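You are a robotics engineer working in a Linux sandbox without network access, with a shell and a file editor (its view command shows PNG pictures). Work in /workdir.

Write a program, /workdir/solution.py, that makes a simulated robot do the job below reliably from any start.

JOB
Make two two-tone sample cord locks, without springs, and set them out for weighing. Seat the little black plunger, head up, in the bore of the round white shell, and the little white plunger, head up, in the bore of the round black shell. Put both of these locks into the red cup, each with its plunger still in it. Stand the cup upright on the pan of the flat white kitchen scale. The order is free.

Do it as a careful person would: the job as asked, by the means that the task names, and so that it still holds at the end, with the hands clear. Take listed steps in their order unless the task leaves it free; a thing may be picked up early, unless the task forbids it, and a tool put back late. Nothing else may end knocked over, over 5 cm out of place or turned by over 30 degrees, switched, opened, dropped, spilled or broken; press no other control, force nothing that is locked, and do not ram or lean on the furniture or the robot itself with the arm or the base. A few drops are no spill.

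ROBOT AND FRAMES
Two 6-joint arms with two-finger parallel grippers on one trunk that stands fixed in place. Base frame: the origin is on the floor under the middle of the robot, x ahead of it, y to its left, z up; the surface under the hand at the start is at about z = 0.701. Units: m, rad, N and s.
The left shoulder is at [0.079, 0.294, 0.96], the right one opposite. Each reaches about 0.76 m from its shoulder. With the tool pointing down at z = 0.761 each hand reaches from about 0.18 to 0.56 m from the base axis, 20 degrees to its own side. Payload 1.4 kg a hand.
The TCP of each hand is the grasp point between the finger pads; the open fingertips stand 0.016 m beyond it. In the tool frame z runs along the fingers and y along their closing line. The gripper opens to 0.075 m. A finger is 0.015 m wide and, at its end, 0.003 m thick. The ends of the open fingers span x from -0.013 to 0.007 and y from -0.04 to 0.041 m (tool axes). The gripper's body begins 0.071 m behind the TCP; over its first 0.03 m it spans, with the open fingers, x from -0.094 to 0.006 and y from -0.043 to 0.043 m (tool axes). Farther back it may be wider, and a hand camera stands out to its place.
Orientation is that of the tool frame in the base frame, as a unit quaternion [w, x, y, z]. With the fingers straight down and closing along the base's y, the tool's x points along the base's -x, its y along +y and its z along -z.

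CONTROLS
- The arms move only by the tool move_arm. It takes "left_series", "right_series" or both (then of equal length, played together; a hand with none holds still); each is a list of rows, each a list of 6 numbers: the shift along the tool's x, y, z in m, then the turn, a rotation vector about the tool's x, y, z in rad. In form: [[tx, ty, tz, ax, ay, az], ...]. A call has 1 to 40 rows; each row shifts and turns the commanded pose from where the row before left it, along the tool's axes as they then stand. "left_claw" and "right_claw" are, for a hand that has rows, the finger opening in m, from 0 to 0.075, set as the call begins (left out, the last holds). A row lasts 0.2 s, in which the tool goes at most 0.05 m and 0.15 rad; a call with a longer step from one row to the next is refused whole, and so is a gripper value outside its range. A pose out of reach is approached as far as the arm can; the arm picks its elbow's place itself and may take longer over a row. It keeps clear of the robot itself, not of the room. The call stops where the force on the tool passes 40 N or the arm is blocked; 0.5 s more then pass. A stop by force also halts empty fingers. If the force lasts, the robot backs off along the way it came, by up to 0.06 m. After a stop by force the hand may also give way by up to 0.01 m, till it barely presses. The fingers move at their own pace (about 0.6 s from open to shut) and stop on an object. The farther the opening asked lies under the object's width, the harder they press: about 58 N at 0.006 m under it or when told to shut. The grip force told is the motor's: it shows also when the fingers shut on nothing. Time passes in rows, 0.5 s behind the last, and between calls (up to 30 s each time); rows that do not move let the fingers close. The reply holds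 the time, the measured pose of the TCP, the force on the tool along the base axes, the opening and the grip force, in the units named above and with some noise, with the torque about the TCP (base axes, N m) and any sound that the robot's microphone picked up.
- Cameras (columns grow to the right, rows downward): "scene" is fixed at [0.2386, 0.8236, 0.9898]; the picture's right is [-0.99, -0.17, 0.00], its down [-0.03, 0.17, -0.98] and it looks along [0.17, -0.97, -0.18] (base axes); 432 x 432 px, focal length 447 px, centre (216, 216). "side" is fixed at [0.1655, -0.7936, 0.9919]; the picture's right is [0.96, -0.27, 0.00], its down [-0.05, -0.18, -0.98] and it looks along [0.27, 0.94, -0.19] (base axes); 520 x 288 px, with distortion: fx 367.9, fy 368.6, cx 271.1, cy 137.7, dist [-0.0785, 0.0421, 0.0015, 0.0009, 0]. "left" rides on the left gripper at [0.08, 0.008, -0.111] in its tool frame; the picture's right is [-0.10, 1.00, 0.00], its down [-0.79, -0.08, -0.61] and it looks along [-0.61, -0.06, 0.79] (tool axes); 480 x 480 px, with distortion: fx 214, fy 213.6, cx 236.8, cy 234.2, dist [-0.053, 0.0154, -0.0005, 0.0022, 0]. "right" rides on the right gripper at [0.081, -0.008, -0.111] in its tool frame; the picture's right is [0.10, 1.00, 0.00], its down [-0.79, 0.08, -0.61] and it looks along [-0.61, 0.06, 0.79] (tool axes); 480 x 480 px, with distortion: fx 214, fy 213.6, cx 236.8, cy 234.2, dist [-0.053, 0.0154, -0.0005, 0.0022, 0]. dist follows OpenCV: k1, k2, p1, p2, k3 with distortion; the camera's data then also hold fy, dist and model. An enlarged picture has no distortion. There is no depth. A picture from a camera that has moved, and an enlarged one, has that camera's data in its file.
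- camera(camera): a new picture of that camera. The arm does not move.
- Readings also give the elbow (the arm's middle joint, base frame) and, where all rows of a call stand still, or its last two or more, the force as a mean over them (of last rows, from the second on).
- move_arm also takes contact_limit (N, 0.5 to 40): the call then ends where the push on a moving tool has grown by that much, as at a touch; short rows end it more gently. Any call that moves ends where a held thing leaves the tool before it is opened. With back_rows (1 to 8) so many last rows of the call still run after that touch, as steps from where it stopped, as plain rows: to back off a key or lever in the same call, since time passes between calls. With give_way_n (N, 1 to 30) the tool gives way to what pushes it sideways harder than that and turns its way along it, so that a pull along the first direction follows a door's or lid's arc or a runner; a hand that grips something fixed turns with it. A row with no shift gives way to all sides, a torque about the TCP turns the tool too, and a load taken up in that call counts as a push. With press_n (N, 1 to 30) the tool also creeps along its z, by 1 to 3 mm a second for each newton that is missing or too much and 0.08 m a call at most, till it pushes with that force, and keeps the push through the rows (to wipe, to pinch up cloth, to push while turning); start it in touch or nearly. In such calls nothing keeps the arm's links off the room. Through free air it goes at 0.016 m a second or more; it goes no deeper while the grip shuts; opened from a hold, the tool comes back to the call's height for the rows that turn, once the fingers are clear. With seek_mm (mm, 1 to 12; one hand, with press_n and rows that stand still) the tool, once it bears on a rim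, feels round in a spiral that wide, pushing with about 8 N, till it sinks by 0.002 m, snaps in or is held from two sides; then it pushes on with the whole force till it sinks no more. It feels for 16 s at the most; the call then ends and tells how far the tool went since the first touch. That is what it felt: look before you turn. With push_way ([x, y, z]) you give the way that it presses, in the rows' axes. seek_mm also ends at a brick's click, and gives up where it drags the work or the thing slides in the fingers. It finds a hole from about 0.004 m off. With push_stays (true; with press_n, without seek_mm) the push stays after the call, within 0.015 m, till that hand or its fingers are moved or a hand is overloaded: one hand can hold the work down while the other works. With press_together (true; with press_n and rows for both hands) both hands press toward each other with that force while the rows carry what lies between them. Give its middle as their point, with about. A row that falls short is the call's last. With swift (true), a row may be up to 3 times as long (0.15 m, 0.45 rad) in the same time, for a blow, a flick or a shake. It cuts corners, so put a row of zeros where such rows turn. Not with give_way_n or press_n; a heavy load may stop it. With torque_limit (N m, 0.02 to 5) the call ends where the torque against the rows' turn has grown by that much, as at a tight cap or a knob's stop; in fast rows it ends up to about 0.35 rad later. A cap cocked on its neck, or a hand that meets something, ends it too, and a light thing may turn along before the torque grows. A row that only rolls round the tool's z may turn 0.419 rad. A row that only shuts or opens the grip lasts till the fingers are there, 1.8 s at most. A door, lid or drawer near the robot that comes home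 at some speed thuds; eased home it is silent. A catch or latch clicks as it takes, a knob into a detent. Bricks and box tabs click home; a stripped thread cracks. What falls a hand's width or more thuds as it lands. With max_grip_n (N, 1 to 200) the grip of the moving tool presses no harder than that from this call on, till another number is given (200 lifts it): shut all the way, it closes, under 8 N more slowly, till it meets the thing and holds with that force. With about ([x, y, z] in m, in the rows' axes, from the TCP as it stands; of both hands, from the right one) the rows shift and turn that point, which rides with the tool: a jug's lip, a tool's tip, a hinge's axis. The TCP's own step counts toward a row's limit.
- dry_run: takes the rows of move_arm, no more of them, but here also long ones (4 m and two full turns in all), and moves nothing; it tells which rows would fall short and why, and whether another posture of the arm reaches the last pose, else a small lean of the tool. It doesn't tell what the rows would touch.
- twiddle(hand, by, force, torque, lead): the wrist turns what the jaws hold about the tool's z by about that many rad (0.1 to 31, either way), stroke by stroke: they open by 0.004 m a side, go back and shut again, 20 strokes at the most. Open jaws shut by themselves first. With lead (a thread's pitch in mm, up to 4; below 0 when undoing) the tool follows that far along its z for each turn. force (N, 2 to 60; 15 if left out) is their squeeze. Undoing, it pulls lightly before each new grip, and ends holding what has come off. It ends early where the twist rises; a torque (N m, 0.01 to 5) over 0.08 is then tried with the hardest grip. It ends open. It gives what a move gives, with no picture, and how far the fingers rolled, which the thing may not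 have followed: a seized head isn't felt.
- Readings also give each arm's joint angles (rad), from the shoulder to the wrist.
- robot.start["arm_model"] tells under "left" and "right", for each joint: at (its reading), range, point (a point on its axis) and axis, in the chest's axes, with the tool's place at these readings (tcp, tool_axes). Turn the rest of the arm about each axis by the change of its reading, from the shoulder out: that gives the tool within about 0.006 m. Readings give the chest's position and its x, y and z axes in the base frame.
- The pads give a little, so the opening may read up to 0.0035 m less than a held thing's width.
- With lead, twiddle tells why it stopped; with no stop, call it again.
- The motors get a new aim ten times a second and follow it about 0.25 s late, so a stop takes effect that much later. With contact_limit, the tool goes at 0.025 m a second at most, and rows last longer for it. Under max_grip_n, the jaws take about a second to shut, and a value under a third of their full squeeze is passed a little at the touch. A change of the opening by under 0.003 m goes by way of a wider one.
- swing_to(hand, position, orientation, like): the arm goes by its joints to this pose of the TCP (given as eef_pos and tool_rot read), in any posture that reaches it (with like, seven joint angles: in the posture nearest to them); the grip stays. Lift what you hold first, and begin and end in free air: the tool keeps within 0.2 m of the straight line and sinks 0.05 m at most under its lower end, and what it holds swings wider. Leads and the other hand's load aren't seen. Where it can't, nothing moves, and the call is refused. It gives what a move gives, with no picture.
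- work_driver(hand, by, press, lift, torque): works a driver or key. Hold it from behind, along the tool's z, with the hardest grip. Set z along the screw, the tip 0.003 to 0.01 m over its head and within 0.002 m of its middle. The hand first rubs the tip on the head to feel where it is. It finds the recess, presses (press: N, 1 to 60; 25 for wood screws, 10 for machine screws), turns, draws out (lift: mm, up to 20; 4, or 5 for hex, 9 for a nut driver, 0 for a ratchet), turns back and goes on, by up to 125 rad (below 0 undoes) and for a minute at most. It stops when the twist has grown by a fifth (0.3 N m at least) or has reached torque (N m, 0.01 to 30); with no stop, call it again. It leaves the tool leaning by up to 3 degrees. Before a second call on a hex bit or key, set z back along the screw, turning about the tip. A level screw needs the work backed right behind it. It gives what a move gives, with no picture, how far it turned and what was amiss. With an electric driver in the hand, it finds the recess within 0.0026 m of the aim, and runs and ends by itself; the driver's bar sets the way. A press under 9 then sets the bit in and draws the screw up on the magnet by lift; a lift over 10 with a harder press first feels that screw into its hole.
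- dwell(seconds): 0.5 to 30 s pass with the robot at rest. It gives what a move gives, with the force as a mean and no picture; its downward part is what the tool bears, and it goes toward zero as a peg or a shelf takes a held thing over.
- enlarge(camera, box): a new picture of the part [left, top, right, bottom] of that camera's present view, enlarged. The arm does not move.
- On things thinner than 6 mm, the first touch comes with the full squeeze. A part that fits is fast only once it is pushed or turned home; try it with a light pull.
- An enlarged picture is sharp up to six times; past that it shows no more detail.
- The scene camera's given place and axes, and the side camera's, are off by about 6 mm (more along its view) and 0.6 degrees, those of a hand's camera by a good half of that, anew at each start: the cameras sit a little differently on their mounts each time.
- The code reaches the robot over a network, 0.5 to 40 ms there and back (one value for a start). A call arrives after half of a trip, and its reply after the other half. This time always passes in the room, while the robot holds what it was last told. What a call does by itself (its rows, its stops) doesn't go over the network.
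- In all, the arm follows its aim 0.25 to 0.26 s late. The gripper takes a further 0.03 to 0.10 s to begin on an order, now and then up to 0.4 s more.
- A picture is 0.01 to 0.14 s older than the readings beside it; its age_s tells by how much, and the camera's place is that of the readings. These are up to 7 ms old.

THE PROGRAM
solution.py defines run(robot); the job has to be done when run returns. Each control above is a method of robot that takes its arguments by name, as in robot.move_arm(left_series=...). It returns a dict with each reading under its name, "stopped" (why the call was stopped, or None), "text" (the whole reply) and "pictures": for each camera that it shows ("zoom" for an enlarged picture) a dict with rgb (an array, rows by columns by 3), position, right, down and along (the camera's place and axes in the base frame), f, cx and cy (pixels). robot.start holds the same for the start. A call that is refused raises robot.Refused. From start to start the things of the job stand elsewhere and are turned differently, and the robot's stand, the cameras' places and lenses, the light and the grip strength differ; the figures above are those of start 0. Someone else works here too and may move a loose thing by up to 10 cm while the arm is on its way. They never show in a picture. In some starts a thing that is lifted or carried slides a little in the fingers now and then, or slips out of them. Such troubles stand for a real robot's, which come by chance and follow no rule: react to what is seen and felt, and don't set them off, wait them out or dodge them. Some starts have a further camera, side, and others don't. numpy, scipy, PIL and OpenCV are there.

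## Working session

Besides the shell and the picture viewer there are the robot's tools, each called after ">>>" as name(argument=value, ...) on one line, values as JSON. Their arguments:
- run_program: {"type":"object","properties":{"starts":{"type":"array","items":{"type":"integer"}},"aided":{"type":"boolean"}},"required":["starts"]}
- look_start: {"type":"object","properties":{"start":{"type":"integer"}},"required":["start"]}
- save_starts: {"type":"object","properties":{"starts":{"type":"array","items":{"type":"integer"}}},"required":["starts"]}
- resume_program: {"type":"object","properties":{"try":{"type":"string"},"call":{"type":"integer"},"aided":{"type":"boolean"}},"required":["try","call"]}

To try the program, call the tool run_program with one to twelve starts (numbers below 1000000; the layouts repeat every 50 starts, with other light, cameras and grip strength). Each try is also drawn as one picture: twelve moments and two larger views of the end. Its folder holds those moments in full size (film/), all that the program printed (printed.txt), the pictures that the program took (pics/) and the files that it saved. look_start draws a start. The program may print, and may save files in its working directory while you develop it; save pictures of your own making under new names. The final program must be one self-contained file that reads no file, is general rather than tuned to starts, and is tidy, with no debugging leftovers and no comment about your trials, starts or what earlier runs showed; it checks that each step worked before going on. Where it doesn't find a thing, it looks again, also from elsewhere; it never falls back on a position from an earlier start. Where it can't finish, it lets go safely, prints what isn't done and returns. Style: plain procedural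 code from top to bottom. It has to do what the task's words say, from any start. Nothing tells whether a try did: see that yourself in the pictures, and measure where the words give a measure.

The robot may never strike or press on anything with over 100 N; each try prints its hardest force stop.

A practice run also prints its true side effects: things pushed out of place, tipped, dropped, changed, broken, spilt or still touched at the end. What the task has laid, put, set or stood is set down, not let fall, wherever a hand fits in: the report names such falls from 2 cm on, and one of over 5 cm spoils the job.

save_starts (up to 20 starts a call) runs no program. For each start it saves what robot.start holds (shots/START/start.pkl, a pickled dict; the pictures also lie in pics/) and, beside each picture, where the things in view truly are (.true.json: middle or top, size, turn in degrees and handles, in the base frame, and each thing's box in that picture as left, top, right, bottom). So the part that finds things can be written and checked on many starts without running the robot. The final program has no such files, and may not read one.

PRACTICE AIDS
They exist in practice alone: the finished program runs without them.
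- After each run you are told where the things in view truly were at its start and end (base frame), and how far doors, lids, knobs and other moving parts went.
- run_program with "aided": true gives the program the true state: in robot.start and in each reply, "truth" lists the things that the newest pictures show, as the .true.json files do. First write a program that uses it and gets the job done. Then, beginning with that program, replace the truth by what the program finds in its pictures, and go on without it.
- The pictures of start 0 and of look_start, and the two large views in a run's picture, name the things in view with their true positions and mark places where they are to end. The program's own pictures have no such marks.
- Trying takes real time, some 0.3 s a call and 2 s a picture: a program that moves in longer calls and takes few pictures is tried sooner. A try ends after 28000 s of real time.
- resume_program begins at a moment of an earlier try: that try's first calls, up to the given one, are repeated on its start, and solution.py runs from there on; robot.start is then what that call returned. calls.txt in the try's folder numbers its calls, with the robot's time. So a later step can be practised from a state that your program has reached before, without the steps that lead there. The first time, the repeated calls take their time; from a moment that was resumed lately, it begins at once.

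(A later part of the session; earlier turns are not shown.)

```bash
cd /workdir; cat dev/src/50_scene.py dev/src/55_measure.py
```

```text
# ---------------------------------------------------------------- finding things in wide pictures

CELL = 0.002
CORNER = np.array([0.1, -0.5])
GRID = CORNER + CELL * np.stack(np.mgrid[:400, :500], axis=-1)


def top_view(picture, height):
    """A wide picture's colours (as logarithms) on a level plane, and which cells it shows."""
    local = in_camera(picture, np.dstack([GRID, np.full(GRID.shape[:2], TABLE + height)]))
    local[..., 2] = np.maximum(local[..., 2], 1e-3)
    across, down = np.moveaxis(pixels(picture, local).astype(np.float32), -1, 0)
    rgb = cv2.GaussianBlur(picture["rgb"].astype(np.float32), (0, 0), 0.5)
    colour = cv2.remap(rgb, across, down, cv2.INTER_LINEAR, borderMode=cv2.BORDER_REPLICATE)
    seen = cv2.remap(picture["open"].astype(np.uint8), across, down, cv2.INTER_NEAREST) > 0
    return cv2.GaussianBlur(np.log(colour + 4), (0, 0), 0.6), seen


def shades(colour):
    """Brightness, warmth and redness."""
    red, green, blue = np.moveaxis(colour, -1, 0)
    return (red + green + blue) / 3, (red + green) / 2 - blue, red - green


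def disc(radius):
    size = 2 * int(round(radius / CELL)) + 1
    return cv2.getStructuringElement(cv2.MORPH_ELLIPSE, (size, size))


def mean_within(values, radius):
    return cv2.filter2D(values.astype(np.float32), -1, disc(radius) / np.float32(disc(radius).sum()))


def greyish(colour, seen):
    """The cells that are light and grey, as the mat is."""
    light, warmth, redness = shades(colour)
    grey = seen & (np.abs(warmth) < 0.35) & (np.abs(redness) < 0.25)
    return grey & (light > np.percentile(light[grey], 90) - 0.8) if grey.any() else grey


def bare_mat(picture):
    """The cells that show smooth, light grey ground."""
    colour, seen = top_view(picture, 0.0)
    return greyish(colour, seen) & (np.hypot(*np.gradient(cv2.GaussianBlur(shades(colour)[0], (0, 0), 0.8))) < 0.035)


def small_blobs(picture, tone, height=0.008):
    """Small black or white things on grey ground, as (clearness, place), the clearest first."""
    colour, seen = top_view(picture, height)
    light, warmth, redness = shades(colour)
    neutral = ndimage.binary_erosion(seen & (np.abs(warmth) < 0.45) & (np.abs(redness) < 0.3))
    grey = ndimage.binary_erosion(greyish(colour, seen))
    if tone == "black":
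        level, usable = -cv2.GaussianBlur(light, (0, 0), 0.8) / 0.55, neutral
    else:
        usable = neutral & (cv2.morphologyEx(grey.astype(np.uint8), cv2.MORPH_CLOSE, disc(0.01)) > 0)
        weight = usable * np.exp(light)
        level = cv2.GaussianBlur(warmth * weight, (0, 0), 1.2) / (cv2.GaussianBlur(weight, (0, 0), 1.2) + 1e-6) / 0.02
    peaks = usable & (level == cv2.dilate(np.where(usable, level, -np.inf).astype(np.float32), disc(0.004)))
    angles = np.linspace(0, 2 * np.pi, 24, endpoint=False)
    around = np.round(11 * np.column_stack([np.cos(angles), np.sin(angles)])).astype(int)
    blobs = []
    for cell in np.argwhere(peaks[12:-12, 12:-12]) + 12:
        spots = tuple((cell + around).T)
        if grey[spots].sum() < 9:
            continue
        ground = np.percentile(level[spots][grey[spots]], 85)
        rise = level[tuple(cell)] - ground
        near = np.s_[cell[0] - 10:cell[0] + 11, cell[1] - 10:cell[1] + 11]
        if rise > 1:
            labels, _ = ndimage.label((level[near] > ground + 0.5 * rise) & usable[near])
            blob = labels == labels[10, 10]
            if 5 < blob.sum() < 170:
                blobs.append((min(rise, 3) * (grey[spots].sum() / seen[spots].sum()) ** 2, np.r_[GRID[near][blob].mean(axis=0), TABLE + height]))
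    blobs.sort(key=lambda blob: -blob[0])
    return [blob for index, blob in enumerate(blobs) if all(np.linalg.norm(blob[1] - other[1]) > 0.012 for other in blobs[:index])]


def doubled(normals):
    return normals[..., 0] ** 2 - normals[..., 1] ** 2, 2 * normals[..., 0] * normals[..., 1]


def best_cell(score):
    cell = np.unravel_index(score.argmax(), score.shape)
    return float(score[cell]), GRID[cell]


def spot_bowl(picture):
    """How clearly the steel bowl's rim shows, and its middle."""
    colour, seen = top_view(picture, BOWL_HEIGHT)
    _, warmth, redness = shades(colour)
    likely = (mean_within(seen & (redness < -0.4), 0.09) < 0.01) & (mean_within(seen & (warmth > 0.4), 0.07) > 0.05)
    offsets = CELL * np.stack(np.mgrid[-60:61, -60:61], axis=-1)
    distance = np.linalg.norm(offsets, axis=2) + 1e-9
    field, found = edge_field(*np.gradient(colour, axis=(0, 1)), seen, 0.04, 1.0), []
    for radius in BOWL * np.arange(0.88, 1.1, 0.025):
        rim = np.exp(-0.5 * ((distance - radius) / CELL) ** 2)
        kernels = [np.float32(part * rim / rim.sum()) for part in doubled(offsets / distance[..., None])]
        score = sum(cv2.filter2D(part, -1, kernel, borderType=cv2.BORDER_CONSTANT) for part, kernel in zip(field, kernels))
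        found.append(best_cell(score * likely) + (radius,))
    return max(found, key=lambda match: match[0])


def spot_box(picture):
    """Places on which the blue box stands."""
    inside = True
    for height in (0.0, BOX_HEIGHT):
        colour, seen = top_view(picture, height)
        inside = inside & seen & (shades(colour)[2] < -0.5)
    return GRID[::5, ::5][cv2.morphologyEx(inside.astype(np.uint8), cv2.MORPH_OPEN, disc(0.002))[::5, ::5] > 0]


def spot_cups(picture):
    """The middles of red things of the cup's size that stand on the mat, the likeliest first."""
    colour, seen = top_view(picture, CUP_HEIGHT)
    _, warmth, redness = shades(colour)
    red = ndimage.binary_fill_holes(seen & (redness > 0.45) & (redness > 0.9 * warmth))
    grey = greyish(colour, seen)
    labels, count = ndimage.label(red)
    depth = ndimage.distance_transform_edt(red) * CELL
    cups = []
    for label in range(1, count + 1):
        blob = labels == label
        radius, middle = best_cell(depth * blob)
        if 0.5 * CUP < radius < 1.3 * CUP and blob.sum() * CELL ** 2 < 9 * CUP ** 2:
            around = ndimage.binary_dilation(blob, iterations=10) & ~blob & seen
            cups.append((grey[around].mean() - abs(radius / CUP - 1), np.r_[middle, TABLE + CUP_HEIGHT]))
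    return sorted((cup for cup in cups if cup[0] > 0), key=lambda cup: -cup[0])


def rectangle(length, width, count):
    """Points and normals along the straight sides of a rectangle round the origin."""
    points, normals = [], []
    for normal in np.array([[1, 0], [0, 1], [-1, 0], [0, -1]]):
        side = normal[::-1] * np.linspace(-0.42, 0.42, count)[:, None] + normal / 2
        points.append(side * [length, width])
        normals.append(np.tile(normal, (count, 1)))
    return np.vstack(points), np.vstack(normals)


def spot_scale(picture):
    """How clearly the scale shows, its middle, and the heading from its display to its pan.

    Each black spot is tried as the tare button, with the scale's edges and its display round it."""
    colour, seen = top_view(picture, SCALE_HEIGHT)
    field = edge_field(*np.gradient(colour, axis=(0, 1)), seen, 0.04, 1.5)
    body, display = rectangle(SCALE_LENGTH, SCALE_WIDTH, 24), rectangle(0.024, 0.06, 10)
    points = np.vstack([body[0], display[0] + [BUTTON[0], 0]]) - BUTTON
    normals = np.vstack([body[1], display[1]])
    best = (0.0, None, 0.0)
    for _, button in small_blobs(picture, "black", SCALE_HEIGHT)[:12]:
        for yaw in np.arange(-np.pi, np.pi, 0.035):
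            flat = turn([0, 0, yaw])[:2, :2]
            sizes = np.array([[along, across] for along in (0.9, 0.95, 1.0, 1.05, 1.1) for across in (0.92, 1.0, 1.08)])
            cells = np.moveaxis((button[:2] + (points * sizes[:, None]) @ flat.T - CORNER) / CELL, -1, 0)
            score = sum(ndimage.map_coordinates(part, cells, order=0) * weights
                        for part, weights in zip(field, doubled(normals @ flat.T))).mean(axis=1).max()
            if score > best[0]:
                best = (score, button - np.r_[flat @ BUTTON, 0], yaw)
    return best


# ---------------------------------------------------------------- measuring things from near by

def samples(picture, at):
    """Brightness at those of these pixels that are in sight."""
    at = at[in_sight(picture, at)]
    return ndimage.map_coordinates(edge_channels(picture)[..., 0], at.T[::-1], order=1) if len(at) else np.zeros(1)


def tone_at(picture, inside, middle):
    """Whether the thing that has these points is black or white, against the ground round its middle."""
    around = ring(middle, unit(middle), 0.017, np.arange(0, 6.28, 0.1), UP)[0]
    ground = np.percentile(samples(picture, pixels(picture, around)), 70)
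    return "black" if np.median(samples(picture, pixels(picture, inside))) < 0.45 * ground else "white"


def measure_shell(picture, guess, up, reach):
    """A shell near a guess: its middle, its axis, its tone, and how far out the head of a plunger in it stands."""
    axis = up @ picture["axes"]
    middle, share = find_outline(picture, lambda place: shell_outline(place, axis), in_camera(picture, guess), reach)
    if share < 0.5:
        trace("no shell %.2f" % share, picture, shell_outline(middle, axis))
        return None
    tone = tone_at(picture, ring(middle, unit(middle), 0.8 * BALL, np.linspace(-2, 2, 40), -axis)[0], middle)
    filled = tone != tone_at(picture, ring(middle + SEATED * axis, axis, 0.003, np.linspace(-1.5, 1.5, 20), middle)[0], middle)
    part = {"kind": "shell", "tone": tone, "place": in_room(picture, middle), "up": up, "head": None, "share": share}
    if filled:
        head = lambda v: [ring(middle + v[0] * leaned(axis, v[1:]), axis, HEAD, np.linspace(1.2, 2 * np.pi - 1.2, 60), -middle)]
        fits = [fit_outline(picture, head, [height, 0, 0], [0.003, 0.06, 0.06], (8, 5, 3, 2)) for height in SEATED + np.arange(0, 0.011, 0.0015)]
        values, part["share"] = max(fits, key=lambda fit: fit[1] + 12 * fit[0][0])
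        part["head"] = values[0]
        trace("lock %.1f" % (1000 * values[0]), picture, shell_outline(middle, axis) + head(values))
    else:
        outline = lambda v: shell_outline(v[:3], leaned(axis, v[3:]), True)
        values, part["share"] = fit_outline(picture, outline, np.r_[middle, 0, 0], [0.01] * 3 + [0.07] * 2)
        part.update(place=in_room(picture, values[:3]), up=picture["axes"] @ leaned(axis, values[3:]))
        trace("%s %.2f" % (tone, part["share"]), picture, outline(values))
    return part


def measure_plunger(picture, guess, up, reach):
    """A plunger near a guess: its middle, its axis and its tone."""
    axis = up @ picture["axes"]
    middle, _ = find_outline(picture, lambda place: plunger_outline(place, axis), in_camera(picture, guess), reach)
    outline = lambda v: plunger_outline(v[:3], leaned(axis, v[3:]))
    values, share = fit_outline(picture, outline, np.r_[middle, 0, 0], [0.01] * 3 + [0.07] * 2)
    tone = tone_at(picture, ring(values[:3], unit(middle), 0.003, np.arange(0, 6.28, 0.2), axis)[0], middle)
    trace("%s %.2f" % (tone, share), picture, outline(values))
    if share < 0.45:
        return None
    return {"kind": "plunger", "tone": tone, "place": in_room(picture, values[:3]), "up": picture["axes"] @ leaned(axis, values[3:]), "share": share}


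def examine(job, arm, place):
    """Takes a close look at a blob, and tells which part it is."""
    eye, axes = camera_pose(arm)
    picture = close_up(job, arm, (place - eye) @ axes)
    part = measure_shell(picture, place, UP, 0.007) or measure_plunger(picture, place, UP, 0.005)
    if part:
        part["range"] = np.linalg.norm(part["place"] - eye)
    return part


def look_again(job, arm, part, reach=0.008):
    """Measures a part anew where it was just seen."""
    eye, axes = camera_pose(arm)
    picture = close_up(job, arm, (part["place"] - eye) @ axes)
    found = (measure_shell if part["kind"] == "shell" else measure_plunger)(picture, part["place"], part["up"], reach)
    if found is None or found["tone"] != part["tone"]:
        return False
    part.update(found)
    return True


def held_axis(values):
    return unit(np.array([np.tan(values[3]), 0.0, -1.0]))


def measure_held(job, arm, held):
    """Measures a held plunger anew: its middle in the tool's frame and its lean between the fingers."""
    picture = close_up(job, arm, tool_to_camera(arm, held[:3]))
    outline = lambda v: plunger_outline(tool_to_camera(arm, v[:3]), held_axis(v) @ arm["eye_axes"])
    values, share = fit_outline(picture, outline, held, [0.002, 0.0007, 0.002, 0.1], (12, 8, 5, 3, 2, 2))
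    trace("held %.2f" % share, picture, outline(values))
    return values, share


def measure_cup(job, arm, guess):
    """The middle of the cup's rim and its axis, or None."""
    eye, axes = camera_pose(arm)
    middle, axis = (guess - eye) @ axes, UP @ axes
    picture = close_up(job, arm, middle, int(np.clip(3.2 * CUP * arm["lens"]["f"] * np.linalg.norm(middle) / middle[2] ** 2, 80, 400)))
    rim = lambda place, axis: [ring(place, axis, CUP, np.linspace(0, 2 * np.pi, 200, endpoint=False), -place)]
    middle, _ = find_outline(picture, lambda place: rim(place, axis), middle, 0.012, (1.0, 0.96, 1.04, 0.92, 1.08))
    outline = lambda v: rim(v[:3], leaned(axis, v[3:]))
    values, share = fit_outline(picture, outline, np.r_[middle, 0, 0], [0.01] * 3 + [0.05] * 2, (14, 10, 6, 4, 3, 2))
    trace("cup %.2f" % share, picture, outline(values))
    return {"place": in_room(picture, values[:3]), "up": axes @ leaned(axis, values[3:]), "share": share} if share > 0.35 else None
```

```bash
cd /workdir; cat dev/src/60_plan.py dev/src/65_search.py dev/exp_a.py; cat dev/tr.py dev/lib.py
```

```text
# ---------------------------------------------------------------- choosing stances and ways

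# The hand as balls (x, y, z, radius) in the tool's frame; a finger's y counts from its pad.
FINGER_BALLS = np.array([[0.0, 0.002, 0.01, 0.007], [-0.008, 0.003, -0.008, 0.014], [-0.005, 0.01, -0.03, 0.013],
                         [-0.035, 0.008, -0.033, 0.015], [-0.004, 0.018, -0.048, 0.013], [-0.04, 0.018, -0.05, 0.013],
                         [-0.08, 0.018, -0.052, 0.013]])
BODY_BALLS = np.array([[-0.008, 0.03, -0.08, 0.015], [-0.045, 0.03, -0.08, 0.015], [-0.08, 0.03, -0.08, 0.015],
                       [-0.03, 0.0, -0.135, 0.048], [0.05, 0.0, -0.13, 0.012], [0.094, 0.004, -0.127, 0.016]])
BEAM_FRONT, BEAM_TOP = 0.158, 0.868  # the robot's own cross beam


def hand_balls(opening):
    half = np.vstack([FINGER_BALLS + [0, opening / 2, 0, 0], BODY_BALLS])
    return np.vstack([half, half * [1, -1, 1, 1]])


def obstacles(job, *skip):
    """What stands on the table, as upright cylinders (x, y, radius, height), but for the named things."""
    things = [job["bowls"], job["box"]]
    things += [[[*part["place"][:2], 0.011, 0.02]] for name, part in job["parts"].items() if name not in skip]
    if job["cup"] is not None and "cup" not in skip:
        things.append([[*job["cup"]["place"][:2], CUP + 0.002, CUP_HEIGHT]])
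    if job["scale"] is not None and "scale" not in skip:
        for along in np.linspace(-0.07, 0.07, 4):
            things += [[[*(job["scale"]["middle"] + turn([0, 0, job["scale"]["yaw"]]) @ [along, across, 0])[:2], 0.045, SCALE_HEIGHT + 0.002]]
                       for across in (-0.045, 0.0, 0.045)]
    return np.vstack(things)


def clearance(place, axes, balls, things):
    """How far the hand is from the things and the table, and how far from the robot's beam."""
    middles, radii = place + balls[:, :3] @ axes.T, balls[:, 3]
    aside = np.linalg.norm(middles[:, None, :2] - things[:, :2], axis=2) - things[:, 2]
    above = middles[:, 2:] - TABLE - things[:, 3]
    gaps = np.hypot(np.maximum(aside, 0), np.maximum(above, 0)) + np.minimum(np.maximum(aside, above), 0) - radii[:, None]
    table = (middles[:, 2] - TABLE - radii)[balls[:, 2] < -0.04].min()
    beam = np.hypot(np.maximum(middles[:, 0] - BEAM_FRONT, 0), np.maximum(middles[:, 2] - BEAM_TOP, 0)) - radii
    return min(gaps.min(initial=1.0), table), beam.min()


def bearing(arm, place):
    away = place - arm["points"][0]
    return np.arctan2(away[1], away[0])


def stance_cost(arm, target, balls, things, rise=0.04):
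    """How awkward a stance is: near other things, near the arm's limits, or turned far from the arm's plane."""
    place, axes = stance_pose(target)
    room, beam = clearance(place, axes, balls, things)
    if room < 0.004 or beam < 0.003:
        return np.inf
    q = inverse(arm, place, axes, margin=0.08)
    if q is None or inverse(arm, place + rise * UP, axes, q) is None:
        return np.inf
    crowded = 4 * max(0, 1 - room / 0.03) ** 2 + 3 * max(0, 1 - beam / 0.02) ** 2
    return crowded + 3 * max(0, 1.45 - q[2]) ** 2 + 3 * max(0, q[2] - 2.4) ** 2 + 0.4 * wrap(target[3] - bearing(arm, place)) ** 2


def best_stance(arm, point, tilt, things, opening=0.03, roll=0.0):
    """The least awkward stance with the fingertips at a point, as (cost, stance)."""
    balls = hand_balls(opening)
    targets = [np.r_[point, bearing(arm, point) + offset, tilt, roll] for offset in np.arange(-1.8, 1.81, 0.15)]
    return min(((stance_cost(arm, target, balls, things), target) for target in targets), key=lambda choice: choice[0])


def free_spot(job, arms, radius, near, *skip):
    """A place on the bare mat, away from other things, that these arms reach with ease."""
    things, places = obstacles(job, *skip), GRID[::5, ::5].reshape(-1, 2)
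    bare = (ndimage.distance_transform_edt(job["bare"]) * CELL)[::5, ::5].ravel() - radius
    gaps = (np.linalg.norm(places[:, None] - things[:, :2], axis=2) - things[:, 2] - 0.6 * things[:, 3]).min(axis=1) - radius
    cost = 4 * np.maximum(0, 1 - bare / 0.025) ** 2 + 4 * np.maximum(0, 1 - gaps / 0.05) ** 2
    cost += (np.maximum(0, 0.34 - places[:, 0]) / 0.05) ** 2 + np.linalg.norm(places - near[:2], axis=1)
    for arm in arms:
        cost += ((np.linalg.norm(places - arm["points"][0][:2], axis=1) - 0.35) / 0.1) ** 2
    return np.r_[places[cost.argmin()], TABLE]


def travel(job, arm, target, *skip, **options):
    """Takes the hand to a stance by the lowest way that is clear; an empty hand goes high."""
    here, things = stance(arm), obstacles(job, *skip)
    balls = np.vstack([hand_balls(max(opening_of(job, arm), options.get("claw", 0.0))), arm["load"]])
    needed = np.min([(0.022, 0.02), clearance(*stance_pose(here), balls, things), clearance(*stance_pose(target), balls, things)], axis=0) - 0.003
    lowest = 0.0 if len(arm["load"]) or np.linalg.norm((target - here)[:3]) < 0.08 else 0.1
    for height in np.arange(lowest, 0.21, 0.02):
        ends = [np.r_[end[:2], max(end[2], TABLE + height), end[3:]] for end in (here, target)]
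        middle = (ends[0] + ends[1]) / 2
        for via in ([], [np.r_[max(middle[0], 0.35), middle[1:]]]):
            path = glide(arm, [ends[0], *via, ends[1], target])
            if path is not None and all(np.all(clearance(*forward(arm, q)[:2], balls, things) >= needed) for q in path):
                return follow(job, arm, path, **options)
    log(job, "NO WAY", here, target)
    return False


def swing(job, arm, target, **options):
    """Lifts the empty hand and takes it by its joints to a stance high over the table."""
    here = stance(arm)
    for out in (0.0, 0.04, 0.08):
        lift = glide(arm, [np.r_[here[:2] - out * heading(bearing(arm, here[:3]))[:2], max(here[2], TABLE + 0.17), here[3:]]])
        if lift is not None:
            break
    path = lift or [arm["q"]]
    return follow(job, arm, path + sweep(arm, path[-1], inverse(arm, *stance_pose(target))), **options)


def park(job, arm):
    side = np.sign(arm["points"][0][1])
    if not arm["parked"]:
        arm["parked"] = swing(job, arm, np.array([0.3, 0.4 * side, 0.95, 0.3 * side, 0.0, 0.0]))


def take_turn(job, arm):
    """Gets the other arm out of the way."""
    for other in job["arms"]:
        if other is not arm:
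            park(job, other)


# ---------------------------------------------------------------- searching

# Stances from which a hand looks over the table: x, y toward its own side, z, yaw toward its own side, tilt.
OUTLOOKS = [(0.46, 0.15, 0.91, 0.0, 0.5), (0.33, 0.14, 0.91, 0.0, 0.0)]
FURTHER_OUTLOOKS = [(0.4, 0.0, 0.86, -0.5, 0.1), (0.33, 0.22, 0.85, -1.2, 0.1), (0.5, 0.05, 0.88, -0.4, 0.45), (0.42, 0.3, 0.88, 0.2, 0.1)]


def on_other_thing(job, place):
    things = obstacles(job, *job["parts"])
    return np.any(np.linalg.norm(things[:, :2] - place[:2], axis=1) < things[:, 2] - 0.012)


def note_large_things(job, picture):
    """Notes the bowl, the box, the scale and the bare mat, as far as a wide picture shows them."""
    job["bare"] |= bare_mat(picture)
    job["box"] = np.vstack([job["box"]] + [[*place, 0.012, BOX_HEIGHT] for place in spot_box(picture)])
    score, middle, _ = spot_bowl(picture)
    if score > 0.4:
        job["bowls"] = np.vstack([job["bowls"], [*middle, BOWL + 0.003, BOWL_HEIGHT]])
    score, middle, yaw = spot_scale(picture)
    log(job, "bowl", job["bowls"][-1:, :2], "scale", score, middle, yaw)
    if score > (0.25 if job["scale"] is None else job["scale"]["score"]):
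        job["scale"] = {"score": score, "middle": middle, "yaw": yaw}


def note_cup(job, arm, picture):
    for _, guess in spot_cups(picture)[:2]:
        cup = measure_cup(job, arm, guess)
        log(job, "cup", guess * 1000, cup and (cup["place"] * 1000, cup["up"] * 57, round(cup["share"], 2)))
        if cup and abs(cup["place"][2] - guess[2]) < 0.04:
            job["cup"] = cup
            return True
    return False


def note_parts(job, arm, picture, wanted, near=None):
    """Looks for the wanted parts among the blobs of a wide picture, and returns those that it finds."""
    blobs = [(clearness, place) for tone in {tone for _, tone in wanted} for clearness, place in small_blobs(picture, tone)
             if clearness > 0.5 and not on_other_thing(job, place)]
    if near is not None:
        blobs = [(clearness + 3 * (np.linalg.norm(place - near) < 0.04), place) for clearness, place in blobs if np.linalg.norm(place - near) < 0.16]
    found, tried = {}, []
    for _, place in sorted(blobs, key=lambda blob: -blob[0]):
        if len(tried) >= 3 + len(wanted) or all(name in found for name in wanted):
            break
        if any(np.linalg.norm(place - other) < 0.008 for other in tried):
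            continue
        tried.append(place)
        part = examine(job, arm, place)
        log(job, "blob", place * 1000, part and (part["kind"], part["tone"], part["place"] * 1000, round(part["share"], 2), part.get("head")))
        if part and (part["kind"], part["tone"]) in wanted:
            found.setdefault((part["kind"], part["tone"]), part)
    job["parts"].update(found)
    return found


def look_over(job, arm, outlook):
    side = np.sign(arm["points"][0][1])
    x, y, z, yaw, tilt = outlook
    take_turn(job, arm)
    swing(job, arm, np.array([x, y * side, z, yaw * side, tilt, 0.0]), claw=0.075)
    return wide_view(job, arm)


def survey(job):
    """Looks over the whole table with both hands."""
    for arm in job["arms"][::-1]:
        for outlook in OUTLOOKS:
            picture = look_over(job, arm, outlook)
            note_large_things(job, picture)
            note_cup(job, arm, picture)
            wanted = [name for name in PARTS if name not in job["parts"]]
            if wanted:
                note_parts(job, arm, picture, wanted)


def search(job, name):
    """Looks for a part, the cup or the scale from one outlook after the other."""
    job["parts"].pop(name, None)
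    for outlooks in (OUTLOOKS[::-1], FURTHER_OUTLOOKS):
        for arm in sorted(job["arms"], key=lambda arm: arm["parked"]):
            for outlook in outlooks:
                picture = look_over(job, arm, outlook)
                if name == "scale":
                    note_large_things(job, picture)
                    if job["scale"] is not None:
                        return True
                elif note_cup(job, arm, picture) if name == "cup" else note_parts(job, arm, picture, [name]):
                    return True
    return False
def start_job(robot):
    job = {"robot": robot, "reply": robot.start, "arms": [make_arm(robot.start, hand) for hand in HANDS], "parts": {},
           "cup": None, "scale": None, "bowls": np.zeros((0, 4)), "box": np.zeros((0, 4)), "bare": np.zeros(GRID.shape[:2], bool)}
    for arm in job["arms"]:
        mount_camera(arm, robot.start["pictures"][arm["hand"]])
    return job
def run(robot):
    job=start_job(robot)
    try:
        survey(job)
        for n in PARTS:
            if n not in job['parts']: log(job,'SEARCH',n);search(job,n)
        log(job,'RESULT',{k:(1000*v['place']).round() for k,v in job['parts'].items()})
        pickle.dump({k:v for k,v in job.items() if k!='robot'},open('job.pkl','wb'))
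    finally: dump()
# tr.py rundir [first [last [halfwidth]]]
import sys,pickle,cv2,numpy as np
T=pickle.load(open(sys.argv[1]+'/trace.pkl','rb'))
a=sys.argv[2:]
idx=[int(x) for x in a[0].split(',')] if a and ',' in a[0] else range(len(T))[int(a[0]) if a else 0:int(a[1]) if len(a)>1 else None]
w=int(a[2]) if len(a)>2 else 130;S=int(a[3]) if len(a)>3 else 260
ims=[]
for i in idx:
    t=T[i];at=t['at'];c=(at.mean(0) if len(at) else np.array([240,240])).round().astype(int).clip(0,479)
    im=cv2.copyMakeBorder(t['picture']['rgb'][...,::-1],w,w,w,w,0)[c[1]:c[1]+2*w,c[0]:c[0]+2*w]
    k=S/(2*w);im=cv2.resize((255*(im/255.)**0.7).astype(np.uint8),(S,S),interpolation=cv2.INTER_CUBIC if k>1 else cv2.INTER_AREA)
    for p in at[::2]: cv2.circle(im,tuple(np.round((p-c+w+0.5)*k-0.5).astype(int)),0,(0,0,255),-1)
    cv2.putText(im,f"{i} {t['kind']}",(3,14),0,0.45,(0,200,0),1);ims.append(im)
cols=min(1600//S,len(ims))
while len(ims)%cols: ims.append(ims[0]*0)
cv2.imwrite('view/a.png',np.vstack([np.hstack(ims[i:i+cols]) for i in range(0,len(ims),cols)]));print(len(T))
import pickle,glob,time,sys,os
for f in sorted(glob.glob('/workdir/dev/src/[1-8]*.py')): exec(open(f).read())
np.set_printoptions(linewidth=200,suppress=True,precision=2)
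def draw(z,curves,w=100,k=2,hidden=None,gamma=1.0,at0=None):
    at,_=outline_in_picture(z,curves);c=(at.mean(0) if at0 is None else np.array(at0)).round().astype(int).clip(0,479)
    a=cv2.copyMakeBorder(z['rgb'][...,::-1],w,w,w,w,0)[c[1]:c[1]+2*w,c[0]:c[0]+2*w]
    a=(255*(a/255.)**gamma).astype(np.uint8)
    a=cv2.resize(a,None,fx=k,fy=k,interpolation=cv2.INTER_CUBIC)
    if hidden is not None: at=at[~hidden(at)]
    for p in at[::2]: cv2.circle(a,tuple(np.round((p-c+w+0.5)*k-0.5).astype(int)),0,(0,0,255),-1)
    return a
def sheet(ims,cols,name='view/a.png'):
    ims=list(ims)
    while len(ims)%cols: ims.append(ims[0]*0)
    cv2.imwrite(name,np.vstack([np.hstack(ims[i:i+cols]) for i in range(0,len(ims),cols)]))
```

```bash
cd /workdir; for s in 1 22 31 13; do echo "== $s"; cat runs/024_start$s/log.txt; done; ls runs/024_start1
```

```text
== 1
  3.7 #-1 bowl [] scale 0.394 [0.71 0.06 0.72] -0.132
  3.7 #0 cup [530. 102. 766.] (array([523.73,  92.99, 776.76]), array([-0.38, -1.21, 56.99]), np.float64(0.8))
  3.7 #1 blob [817.38 343.31 709.  ] ('plunger', 'white', array([821.71, 340.52, 710.83]), np.float64(0.51), None)
  3.7 #2 blob [802.69 334.76 709.  ] ('plunger', 'white', array([858.35, 395.97, 680.05]), np.float64(0.5), None)
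  3.7 #3 blob [ 824.59 -157.33  709.  ] ('plunger', 'white', array([ 851.56, -160.78,  695.18]), np.float64(0.53), None)
  3.7 #4 blob [846.45 330.86 709.  ] ('plunger', 'white', array([881.87, 363.85, 688.02]), np.float64(0.79), None)
  3.7 #5 blob [806.29 455.1  709.  ] None
  3.7 #6 blob [843.42 -36.65 709.  ] ('shell', 'white', array([890.05, -33.25, 678.79]), np.float64(0.61), np.float64(0.017880608133246035))
  3.7 #7 blob [831.43 -76.34 709.  ] ('plunger', 'white', array([792.96, -85.49, 735.51]), np.float64(0.48), None)
  9.7 #7 bowl [] scale 0.210 [0.63 0.32 0.72] 0.603
  9.7 #8 blob [376.1   56.45 709.  ] ('shell', 'black', array([377.73,  58.54, 705.86]), np.float64(0.84), None)
  9.7 #9 blob [344.17 -34.78 709.  ] ('plunger', 'black', array([348.64, -29.31, 695.58]), np.float64(0.94), None)
 16.8 #9 bowl [[0.57 0.26]] scale 0.390 [0.71 0.05 0.72] -0.027
 16.8 #10 cup [528.  82. 766.] (array([522.35,  84.11, 772.78]), array([-1.07, -0.77, 56.98]), np.float64(0.75))
 20.2 #10 bowl [[0.57 0.26]] scale 0.149 [0.51 0.07 0.72] -3.107
 20.2 #11 cup [526.  94. 766.] (array([519.84,  84.52, 772.3 ]), array([-1.05, -1.16, 56.98]), np.float64(0.79))
 20.2 #11 RESULT {('plunger', 'white'): array([822., 341., 711.]), ('shell', 'white'): array([890., -33., 679.]), ('shell', 'black'): array([378.,  59., 706.]), ('plunger', 'black'): array([349., -29., 696.])}
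== 22
  3.7 #-1 bowl [] scale 0.601 [0.61 0.05 0.72] -0.062
  3.7 #0 blob [746.97  56.48 709.  ] ('plunger', 'white', array([676.33,  22.57, 750.32]), np.float64(0.46), None)
  3.7 #1 blob [701.33 390.89 709.  ] None
  3.7 #2 blob [675.2 351.  709. ] None
  3.7 #3 blob [714.42 303.98 709.  ] None
  3.7 #4 blob [727. -44. 709.] None
  3.7 #5 blob [747.4   68.73 709.  ] None
  3.7 #6 blob [ 530.63 -432.81  709.  ] None
  9.8 #6 bowl [[0.46 0.23]] scale 0.213 [0.5  0.31 0.72] 1.443
  9.8 #7 cup [422.  82. 766.] (array([424.33,  86.87, 762.88]), array([-1.9 ,  3.21, 56.88]), np.float64(0.81))
  9.8 #8 blob [202.6   44.18 709.  ] ('shell', 'white', array([203.41,  48.69, 701.88]), np.float64(0.89), None)
  9.8 #9 blob [ 236.35 -118.    709.  ] ('plunger', 'white', array([ 237.59, -115.76,  690.28]), np.float64(0.84), None)
  9.8 #10 blob [246.5 -48.5 709. ] ('shell', 'black', array([248.52, -47.04, 702.66]), np.float64(0.79), None)
  9.8 #11 blob [507.78 307.56 709.  ] ('plunger', 'white', array([489.86, 272.88, 726.85]), np.float64(0.68), None)
  9.8 #12 blob [569.89 410.   709.  ] ('plunger', 'white', array([604.52, 471.14, 666.04]), np.float64(0.61), None)
  9.8 #13 blob [590.69 397.77 709.  ] ('plunger', 'white', array([619.73, 444.19, 673.74]), np.float64(0.54), None)
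 17.9 #13 bowl [[0.46 0.25]] scale 0.569 [0.59 0.06 0.72] 0.008
 17.9 #14 cup [422.  84. 766.] (array([411.93,  90.19, 776.2 ]), array([ 0.38,  1.15, 56.99]), np.float64(1.0))
 17.9 #15 blob [480.73 128.55 709.  ] None
 21.4 #15 bowl [[0.45 0.25]] scale 0.237 [0.49 0.25 0.72] -0.412
 21.4 #16 cup [410. 102. 766.] (array([411.47,  88.96, 775.35]), array([ 3.04,  0.54, 56.92]), np.float64(0.7))
 21.4 #17 blob [233.48 -59.33 709.  ] ('shell', 'black', array([236.54, -50.53, 718.93]), np.float64(0.85), None)
 21.4 #18 blob [186.67  41.   709.  ] ('shell', 'white', array([189.12,  49.24, 724.22]), np.float64(0.95), None)
 21.4 #18 SEARCH ('plunger', 'black')
 24.2 #19 blob [235.59 -57.51 709.  ] ('shell', 'black', array([238.11, -49.92, 719.35]), np.float64(0.85), None)
 24.2 #20 blob [186.  43. 709.] ('shell', 'white', array([190.23,  49.73, 724.78]), np.float64(0.95), None)
 26.3 #21 blob [481.79 129.45 709.  ] None
 26.3 #22 blob [720.09  -2.   709.  ] None
 32.1 #23 blob [245.76 -49.82 709.  ] ('shell', 'black', array([247.68, -48.04, 702.73]), np.float64(0.8), None)
 32.1 #24 blob [201.82  47.27 709.  ] ('shell', 'white', array([202.7 ,  48.19, 701.15]), np.float64(0.85), None)
 32.1 #25 blob [ 266.8 -203.2  709. ] ('plunger', 'black', array([ 267.08, -203.88,  702.55]), np.float64(0.86), None)
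 32.1 #25 RESULT {('plunger', 'white'): array([676.,  23., 750.]), ('shell', 'white'): array([203.,  49., 702.]), ('shell', 'black'): array([249., -47., 703.]), ('plunger', 'black'): array([ 267., -204.,  703.])}
== 31
  4.3 #-1 bowl [] scale 0.527 [ 0.59 -0.28  0.72] -1.602
  4.3 #0 cup [626. -92. 766.] None
  4.3 #1 blob [509.     1.83 709.  ] ('plunger', 'white', array([501.74,  -4.55, 720.19]), np.float64(0.75), None)
  4.3 #2 blob [690.94  75.06 709.  ] ('shell', 'white', array([641.92,  43.03, 747.54]), np.float64(0.92), None)
  4.3 #3 blob [447.54 -27.66 709.  ] ('plunger', 'black', array([444.21, -31.21, 717.48]), np.float64(0.66), None)
  4.3 #4 blob [ 849.33 -141.67  709.  ] ('plunger', 'black', array([ 856.96, -139.25,  710.45]), np.float64(0.54), None)
  4.3 #5 blob [517.55 172.09 709.  ] None
  4.3 #6 blob [ 861.72 -163.4   709.  ] ('shell', 'white', array([ 901.6 , -160.77,  681.9 ]), np.float64(0.59), None)
  4.3 #7 blob [ 505. -282.  709.] None
 11.0 #7 bowl [] scale 0.308 [ 0.59 -0.26  0.72] -1.567
 11.0 #8 cup [566. -94. 766.] None
 17.7 #8 bowl [[ 0.75 -0.14]] scale 0.224 [0.71 0.09 0.72] -0.027
 17.7 #9 cup [ 590. -106.  766.] (array([ 594.08, -108.96,  762.61]), array([ 0.98,  0.02, 56.99]), np.float64(0.9))
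 17.7 #10 blob [422.92 -48.32 709.  ] ('plunger', 'black', array([422.9 , -50.68, 705.98]), np.float64(0.93), None)
 17.7 #11 blob [629.57  28.71 709.  ] ('shell', 'white', array([620.55,  32.87, 707.72]), np.float64(0.76), None)
 17.7 #12 blob [612.26  35.22 709.  ] ('shell', 'white', array([621.16,  32.79, 707.25]), np.float64(0.76), None)
 17.7 #13 blob [ 523.16 -177.97  709.  ] None
 22.0 #13 bowl [[ 0.75 -0.14]] scale 0.403 [ 0.56 -0.28  0.72] -1.567
 22.0 #14 blob [419.17 -42.21 709.  ] ('plunger', 'black', array([423.56, -46.13, 702.19]), np.float64(0.94), None)
 22.0 #15 blob [ 509.82 -203.82  709.  ] ('plunger', 'black', array([ 538.21, -236.71,  675.92]), np.float64(0.6), None)
 22.0 #16 blob [ 486.7  -174.73  709.  ] None
 22.0 #17 blob [ 542.   -165.67  709.  ] None
 22.0 #17 SEARCH ('shell', 'black')
 25.6 #18 blob [421.04 -42.44 709.  ] ('plunger', 'black', array([424.94, -46.26, 702.81]), np.float64(0.94), None)
 25.6 #19 blob [ 512.26 -205.53  709.  ] ('plunger', 'black', array([ 550.07, -250.33,  664.93]), np.float64(0.59), None)
 25.6 #20 blob [ 474.81 -241.48  709.  ] ('plunger', 'black', array([ 468.59, -223.96,  718.23]), np.float64(0.49), None)
 25.6 #21 blob [ 487.52 -177.25  709.  ] None
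 28.9 #22 blob [422.   -46.24 709.  ] ('plunger', 'black', array([423.74, -49.49, 706.25]), np.float64(0.92), None)
 28.9 #23 blob [627.23  30.77 709.  ] ('shell', 'white', array([621.4 ,  34.21, 707.76]), np.float64(0.79), None)
 28.9 #24 blob [610.35  37.45 709.  ] ('shell', 'white', array([622.22,  34.04, 707.13]), np.float64(0.8), None)
 28.9 #25 blob [ 526.91 -174.92  709.  ] None
 34.9 #26 blob [ 505.65 -333.65  709.  ] None
 37.2 #27 blob [449.53 -26.12 709.  ] ('plunger', 'black', array([446.17, -29.67, 716.44]), np.float64(0.68), None)
 37.2 #28 blob [681.55  72.   709.  ] ('shell', 'white', array([642.02,  42.87, 749.38]), np.float64(0.92), None)
 37.2 #29 blob [ 507. -280.  709.] None
 37.2 #30 blob [ 507. -210.  709.] None
 40.7 #31 blob [ 525.19 -175.38  709.  ] None
 40.7 #32 blob [434.69 -14.31 709.  ] ('plunger', 'black', array([434.95, -14.29, 709.19]), np.float64(0.89), None)
 40.7 #33 blob [ 497.38 -153.81  709.  ] None
 40.7 #34 blob [ 487. -186.  709.] None
 44.9 #35 blob [448.17 -12.51 709.  ] ('plunger', 'black', array([442.63, -25.43, 720.29]), np.float64(0.92), None)
 44.9 #36 blob [ 555.8  -168.68  709.  ] ('plunger', 'black', array([ 528.4 , -185.63,  736.96]), np.float64(0.51), None)
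 44.9 #37 blob [ 512.42 -305.77  709.  ] None
 44.9 #38 blob [ 512.33 -323.11  709.  ] None
 48.8 #39 blob [441.69 -21.08 709.  ] ('plunger', 'black', array([439.67, -22.89, 709.17]), np.float64(0.66), None)
 48.8 #40 blob [665.82  74.   709.  ] ('shell', 'white', array([636.74,  51.58, 742.53]), np.float64(0.91), None)
 48.8 #41 blob [ 508.67 -159.26  709.  ] None
 48.8 #42 blob [ 544.14 -154.86  709.  ] None
 52.6 #43 blob [435.67 -55.47 709.  ] ('plunger', 'black', array([440.73, -46.05, 697.95]), np.float64(0.91), None)
 52.6 #44 blob [ 495.17 -217.47  709.  ] None
 52.6 #45 blob [ 496.44 -269.33  709.  ] None
 52.6 #46 blob [ 498.62 -310.92  709.  ] None
 59.6 #47 blob [420.88 -41.36 709.  ] ('plunger', 'black', array([421.95, -41.74, 709.84]), np.float64(0.92), None)
 59.6 #48 blob [ 333.67 -434.    709.  ] ('plunger', 'white', array([ 328.53, -435.22,  707.37]), np.float64(0.5), None)
 59.6 #49 blob [631.27 161.72 709.  ] ('shell', 'black', array([626.37, 152.51, 712.47]), np.float64(0.75), None)
 59.6 #49 RESULT {('plunger', 'white'): array([502.,  -5., 720.]), ('shell', 'white'): array([642.,  43., 748.]), ('plunger', 'black'): array([444., -31., 717.]), ('shell', 'black'): array([626., 153., 712.])}
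== 13
  3.7 #-1 bowl [[ 0.62 -0.28]] scale 0.347 [0.67 0.19 0.72] -0.097
  3.7 #0 blob [817.12 -33.04 709.  ] ('plunger', 'white', array([801.24, -40.14, 720.99]), np.float64(0.57), None)
  3.7 #1 blob [841.73 -30.82 709.  ] ('plunger', 'white', array([770.39, -52.7 , 753.96]), np.float64(0.52), None)
  3.7 #2 blob [806.36 104.18 709.  ] ('plunger', 'white', array([768.87,  86.25, 733.49]), np.float64(0.48), None)
  3.7 #3 blob [567.03 233.52 709.  ] None
  3.7 #4 blob [ 766.81 -379.62  709.  ] None
  3.7 #5 blob [837.12 346.08 709.  ] ('plunger', 'white', array([797.5 , 312.31, 734.88]), np.float64(0.6), None)
  3.7 #6 blob [ 779.39 -336.72  709.  ] None
 10.0 #6 bowl [[ 0.62 -0.28]] scale 0.148 [0.43 0.24 0.72] -0.097
 10.0 #7 cup [480. 234. 766.] (array([461.54, 201.89, 792.28]), array([-2.14, -2.04, 56.92]), np.float64(0.8))
 10.0 #8 blob [265.79 123.52 709.  ] ('plunger', 'white', array([267.29, 118.41, 711.95]), np.float64(0.74), None)
 10.0 #9 blob [340.7  198.28 709.  ] ('shell', 'black', array([338.73, 181.72, 725.3 ]), np.float64(0.89), None)
 10.0 #10 blob [301.69  26.92 709.  ] ('plunger', 'black', array([302.92,  27.45, 709.37]), np.float64(0.81), None)
 10.0 #11 blob [580.74 418.63 709.  ] ('plunger', 'white', array([556.59, 374.8 , 731.39]), np.float64(0.61), None)
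 10.0 #12 blob [210. 100. 709.] None
 10.0 #13 blob [572.78 365.61 709.  ] None
 18.1 #13 bowl [[0.54 0.36]] scale 0.475 [0.64 0.14 0.72] -0.167
 18.1 #14 cup [468. 194. 766.] (array([467.65, 194.23, 771.88]), array([ 2.22, -2.23, 56.91]), np.float64(0.73))
 18.1 #15 blob [824.82  22.24 709.  ] ('shell', 'white', array([866.19,  13.22, 681.74]), np.float64(0.55), None)
 21.5 #15 bowl [[0.54 0.36]] scale 0.263 [0.64 0.12 0.72] -0.167
 21.5 #16 cup [466. 162. 766.] (array([464.57, 171.45, 766.69]), array([ 2.23,  0.08, 56.96]), np.float64(0.78))
 21.5 #16 RESULT {('plunger', 'white'): array([801., -40., 721.]), ('shell', 'black'): array([339., 182., 725.]), ('plunger', 'black'): array([303.,  27., 709.]), ('shell', 'white'): array([866.,  13., 682.])}
calls.txt
film
film.png
job.pkl
log.txt
pics
printed.txt
solution.py
trace.pkl
```

```bash
cd /workdir; python3 dev/tr.py runs/024_start1 0 12 130 200; cp view/a.png view/b.png; ls runs/024_start1/pics | head -40; python3 - <<'E'
import pickle
L=pickle.load(open('dev/layouts.pkl','rb'))
for s in (1,22,31,13):
    print(s,[(t['name'][-7:],[round(1000*x) for x in t['centre']]) for t in L[s] if 'centre' in t])
E
```

```text
12
000_left.json
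000_left.png
000_right.json
000_right.png
000_scene.json
000_scene.png
000_side.json
000_side.png
003_zoom.json
003_zoom.png
004_zoom.json
004_zoom.png
006_zoom.json
006_zoom.png
007_zoom.json
007_zoom.png
008_zoom.json
008_zoom.png
009_zoom.json
009_zoom.png
010_zoom.json
010_zoom.png
011_zoom.json
011_zoom.png
012_zoom.json
012_zoom.png
014_zoom.json
014_zoom.png
015_zoom.json
015_zoom.png
017_zoom.json
017_zoom.png
021_zoom.json
021_zoom.png
022_zoom.json
022_zoom.png
024_zoom.json
024_zoom.png
025_zoom.json
025_zoom.png
1 [('plunger', [341, -40, 709]), ('plunger', [261, -28, 709]), ('k shell', [368, 50, 709]), ('rejects', [510, 90, 734]), ('k shell', [316, 46, 709]), (' button', [509, 251, 724]), ('rd lock', [508, 229, 718]), ('rd lock', [509, 251, 717]), ('rd lock', [513, 276, 718]), (' button', [510, 283, 717]), ('rd lock', [523, 209, 718]), (' button', [522, 217, 716]), ('rd lock', [532, 274, 718])]
22 [('plunger', [262, -199, 709]), ('plunger', [230, -115, 709]), ('k shell', [239, -45, 709]), ('rejects', [414, 91, 734]), ('k shell', [191, 52, 709]), (' button', [409, 250, 724]), ('rd lock', [408, 229, 718]), ('rd lock', [423, 209, 718]), ('rd lock', [409, 250, 717]), ('rd lock', [441, 209, 718]), ('rd lock', [439, 248, 718]), ('rd lock', [413, 276, 718]), (' button', [410, 283, 717])]
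31 [('plunger', [424, -47, 709]), ('plunger', [478, -24, 709]), ('k shell', [633, 138, 709]), ('rejects', [590, -110, 734]), ('k shell', [626, 27, 709]), ('tic box', [300, -191, 740]), (' button', [505, -204, 720]), ('y water', [88, -275, 725]), ('n scale', [560, -290, 710]), (' button', [235, -507, 712]), ('rd lock', [261, -517, 713]), ('rd lock', [233, -514, 713])]
13 [('plunger', [300, 5, 709]), ('plunger', [264, 92, 709]), ('k shell', [334, 161, 709]), ('rejects', [460, 190, 734]), ('k shell', [221, 215, 709]), (' button', [459, 350, 724]), ('rd lock', [458, 329, 718]), ('rd lock', [473, 309, 718]), ('rd lock', [459, 350, 717]), ('rd lock', [463, 376, 718]), ('rd lock', [491, 309, 718]), ('rd lock', [489, 348, 718]), (' button', [493, 353, 722])]
```

View /workdir/view/b.png

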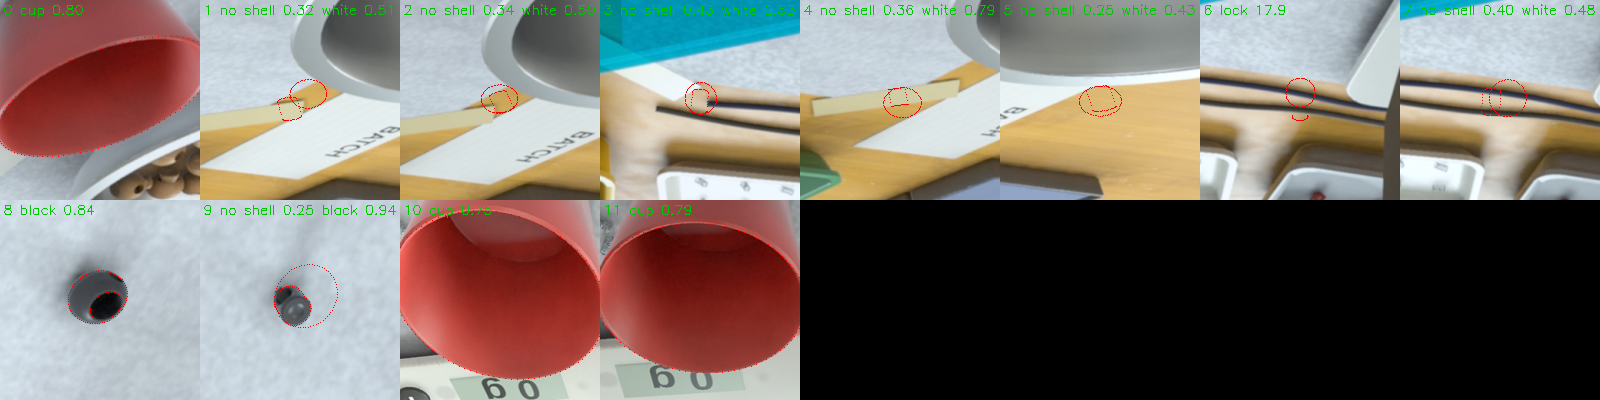

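```bash
cd /workdir; cat dev/sheet.py; cat runs/024_start1/calls.txt | cut -c1-120; python3 dev/sheet.py 4 480 runs/024_start1/pics/0{03,14,21,24}_zoom.png
```

```text
import sys,cv2,numpy as np,os
# sheet.py cols size files...
cols=int(sys.argv[1]);S=int(sys.argv[2]);ims=[]
for f in sys.argv[3:]:
    a=cv2.imread(f);k=S/max(a.shape[:2]);a=cv2.resize(a,None,fx=k,fy=k,interpolation=cv2.INTER_AREA if k<1 else cv2.INTER_CUBIC)
    im=np.zeros((S,S,3),np.uint8);im[:a.shape[0],:a.shape[1]]=a[:S,:S]
    t=f.split('/')
    cv2.putText(im,(t[1].split('start')[-1]+' ' if len(t)>3 else '')+os.path.basename(f)[:-4],(3,14),0,0.45,(0,200,0),1);ims.append(im)
while len(ims)%cols: ims.append(np.zeros((S,S,3),np.uint8))
cv2.imwrite('view/sheet.png',np.vstack([np.hstack(ims[i:i+cols]) for i in range(0,len(ims),cols)]))
1 2.0 s move_arm
2 3.7 s move_arm
3 3.7 s enlarge
4 5.1 s enlarge
5 5.4 s enlarge
6 5.9 s enlarge
7 6.2 s enlarge
8 6.7 s enlarge
9 7.0 s enlarge
10 7.4 s enlarge
11 7.6 s enlarge
12 9.7 s move_arm
13 9.8 s enlarge
14 11.6 s enlarge
15 11.8 s enlarge
16 14.3 s move_arm
17 16.8 s move_arm
18 16.8 s enlarge
19 18.4 s enlarge
20 20.2 s move_arm
21 20.2 s enlarge
22 21.6 s enlarge
```

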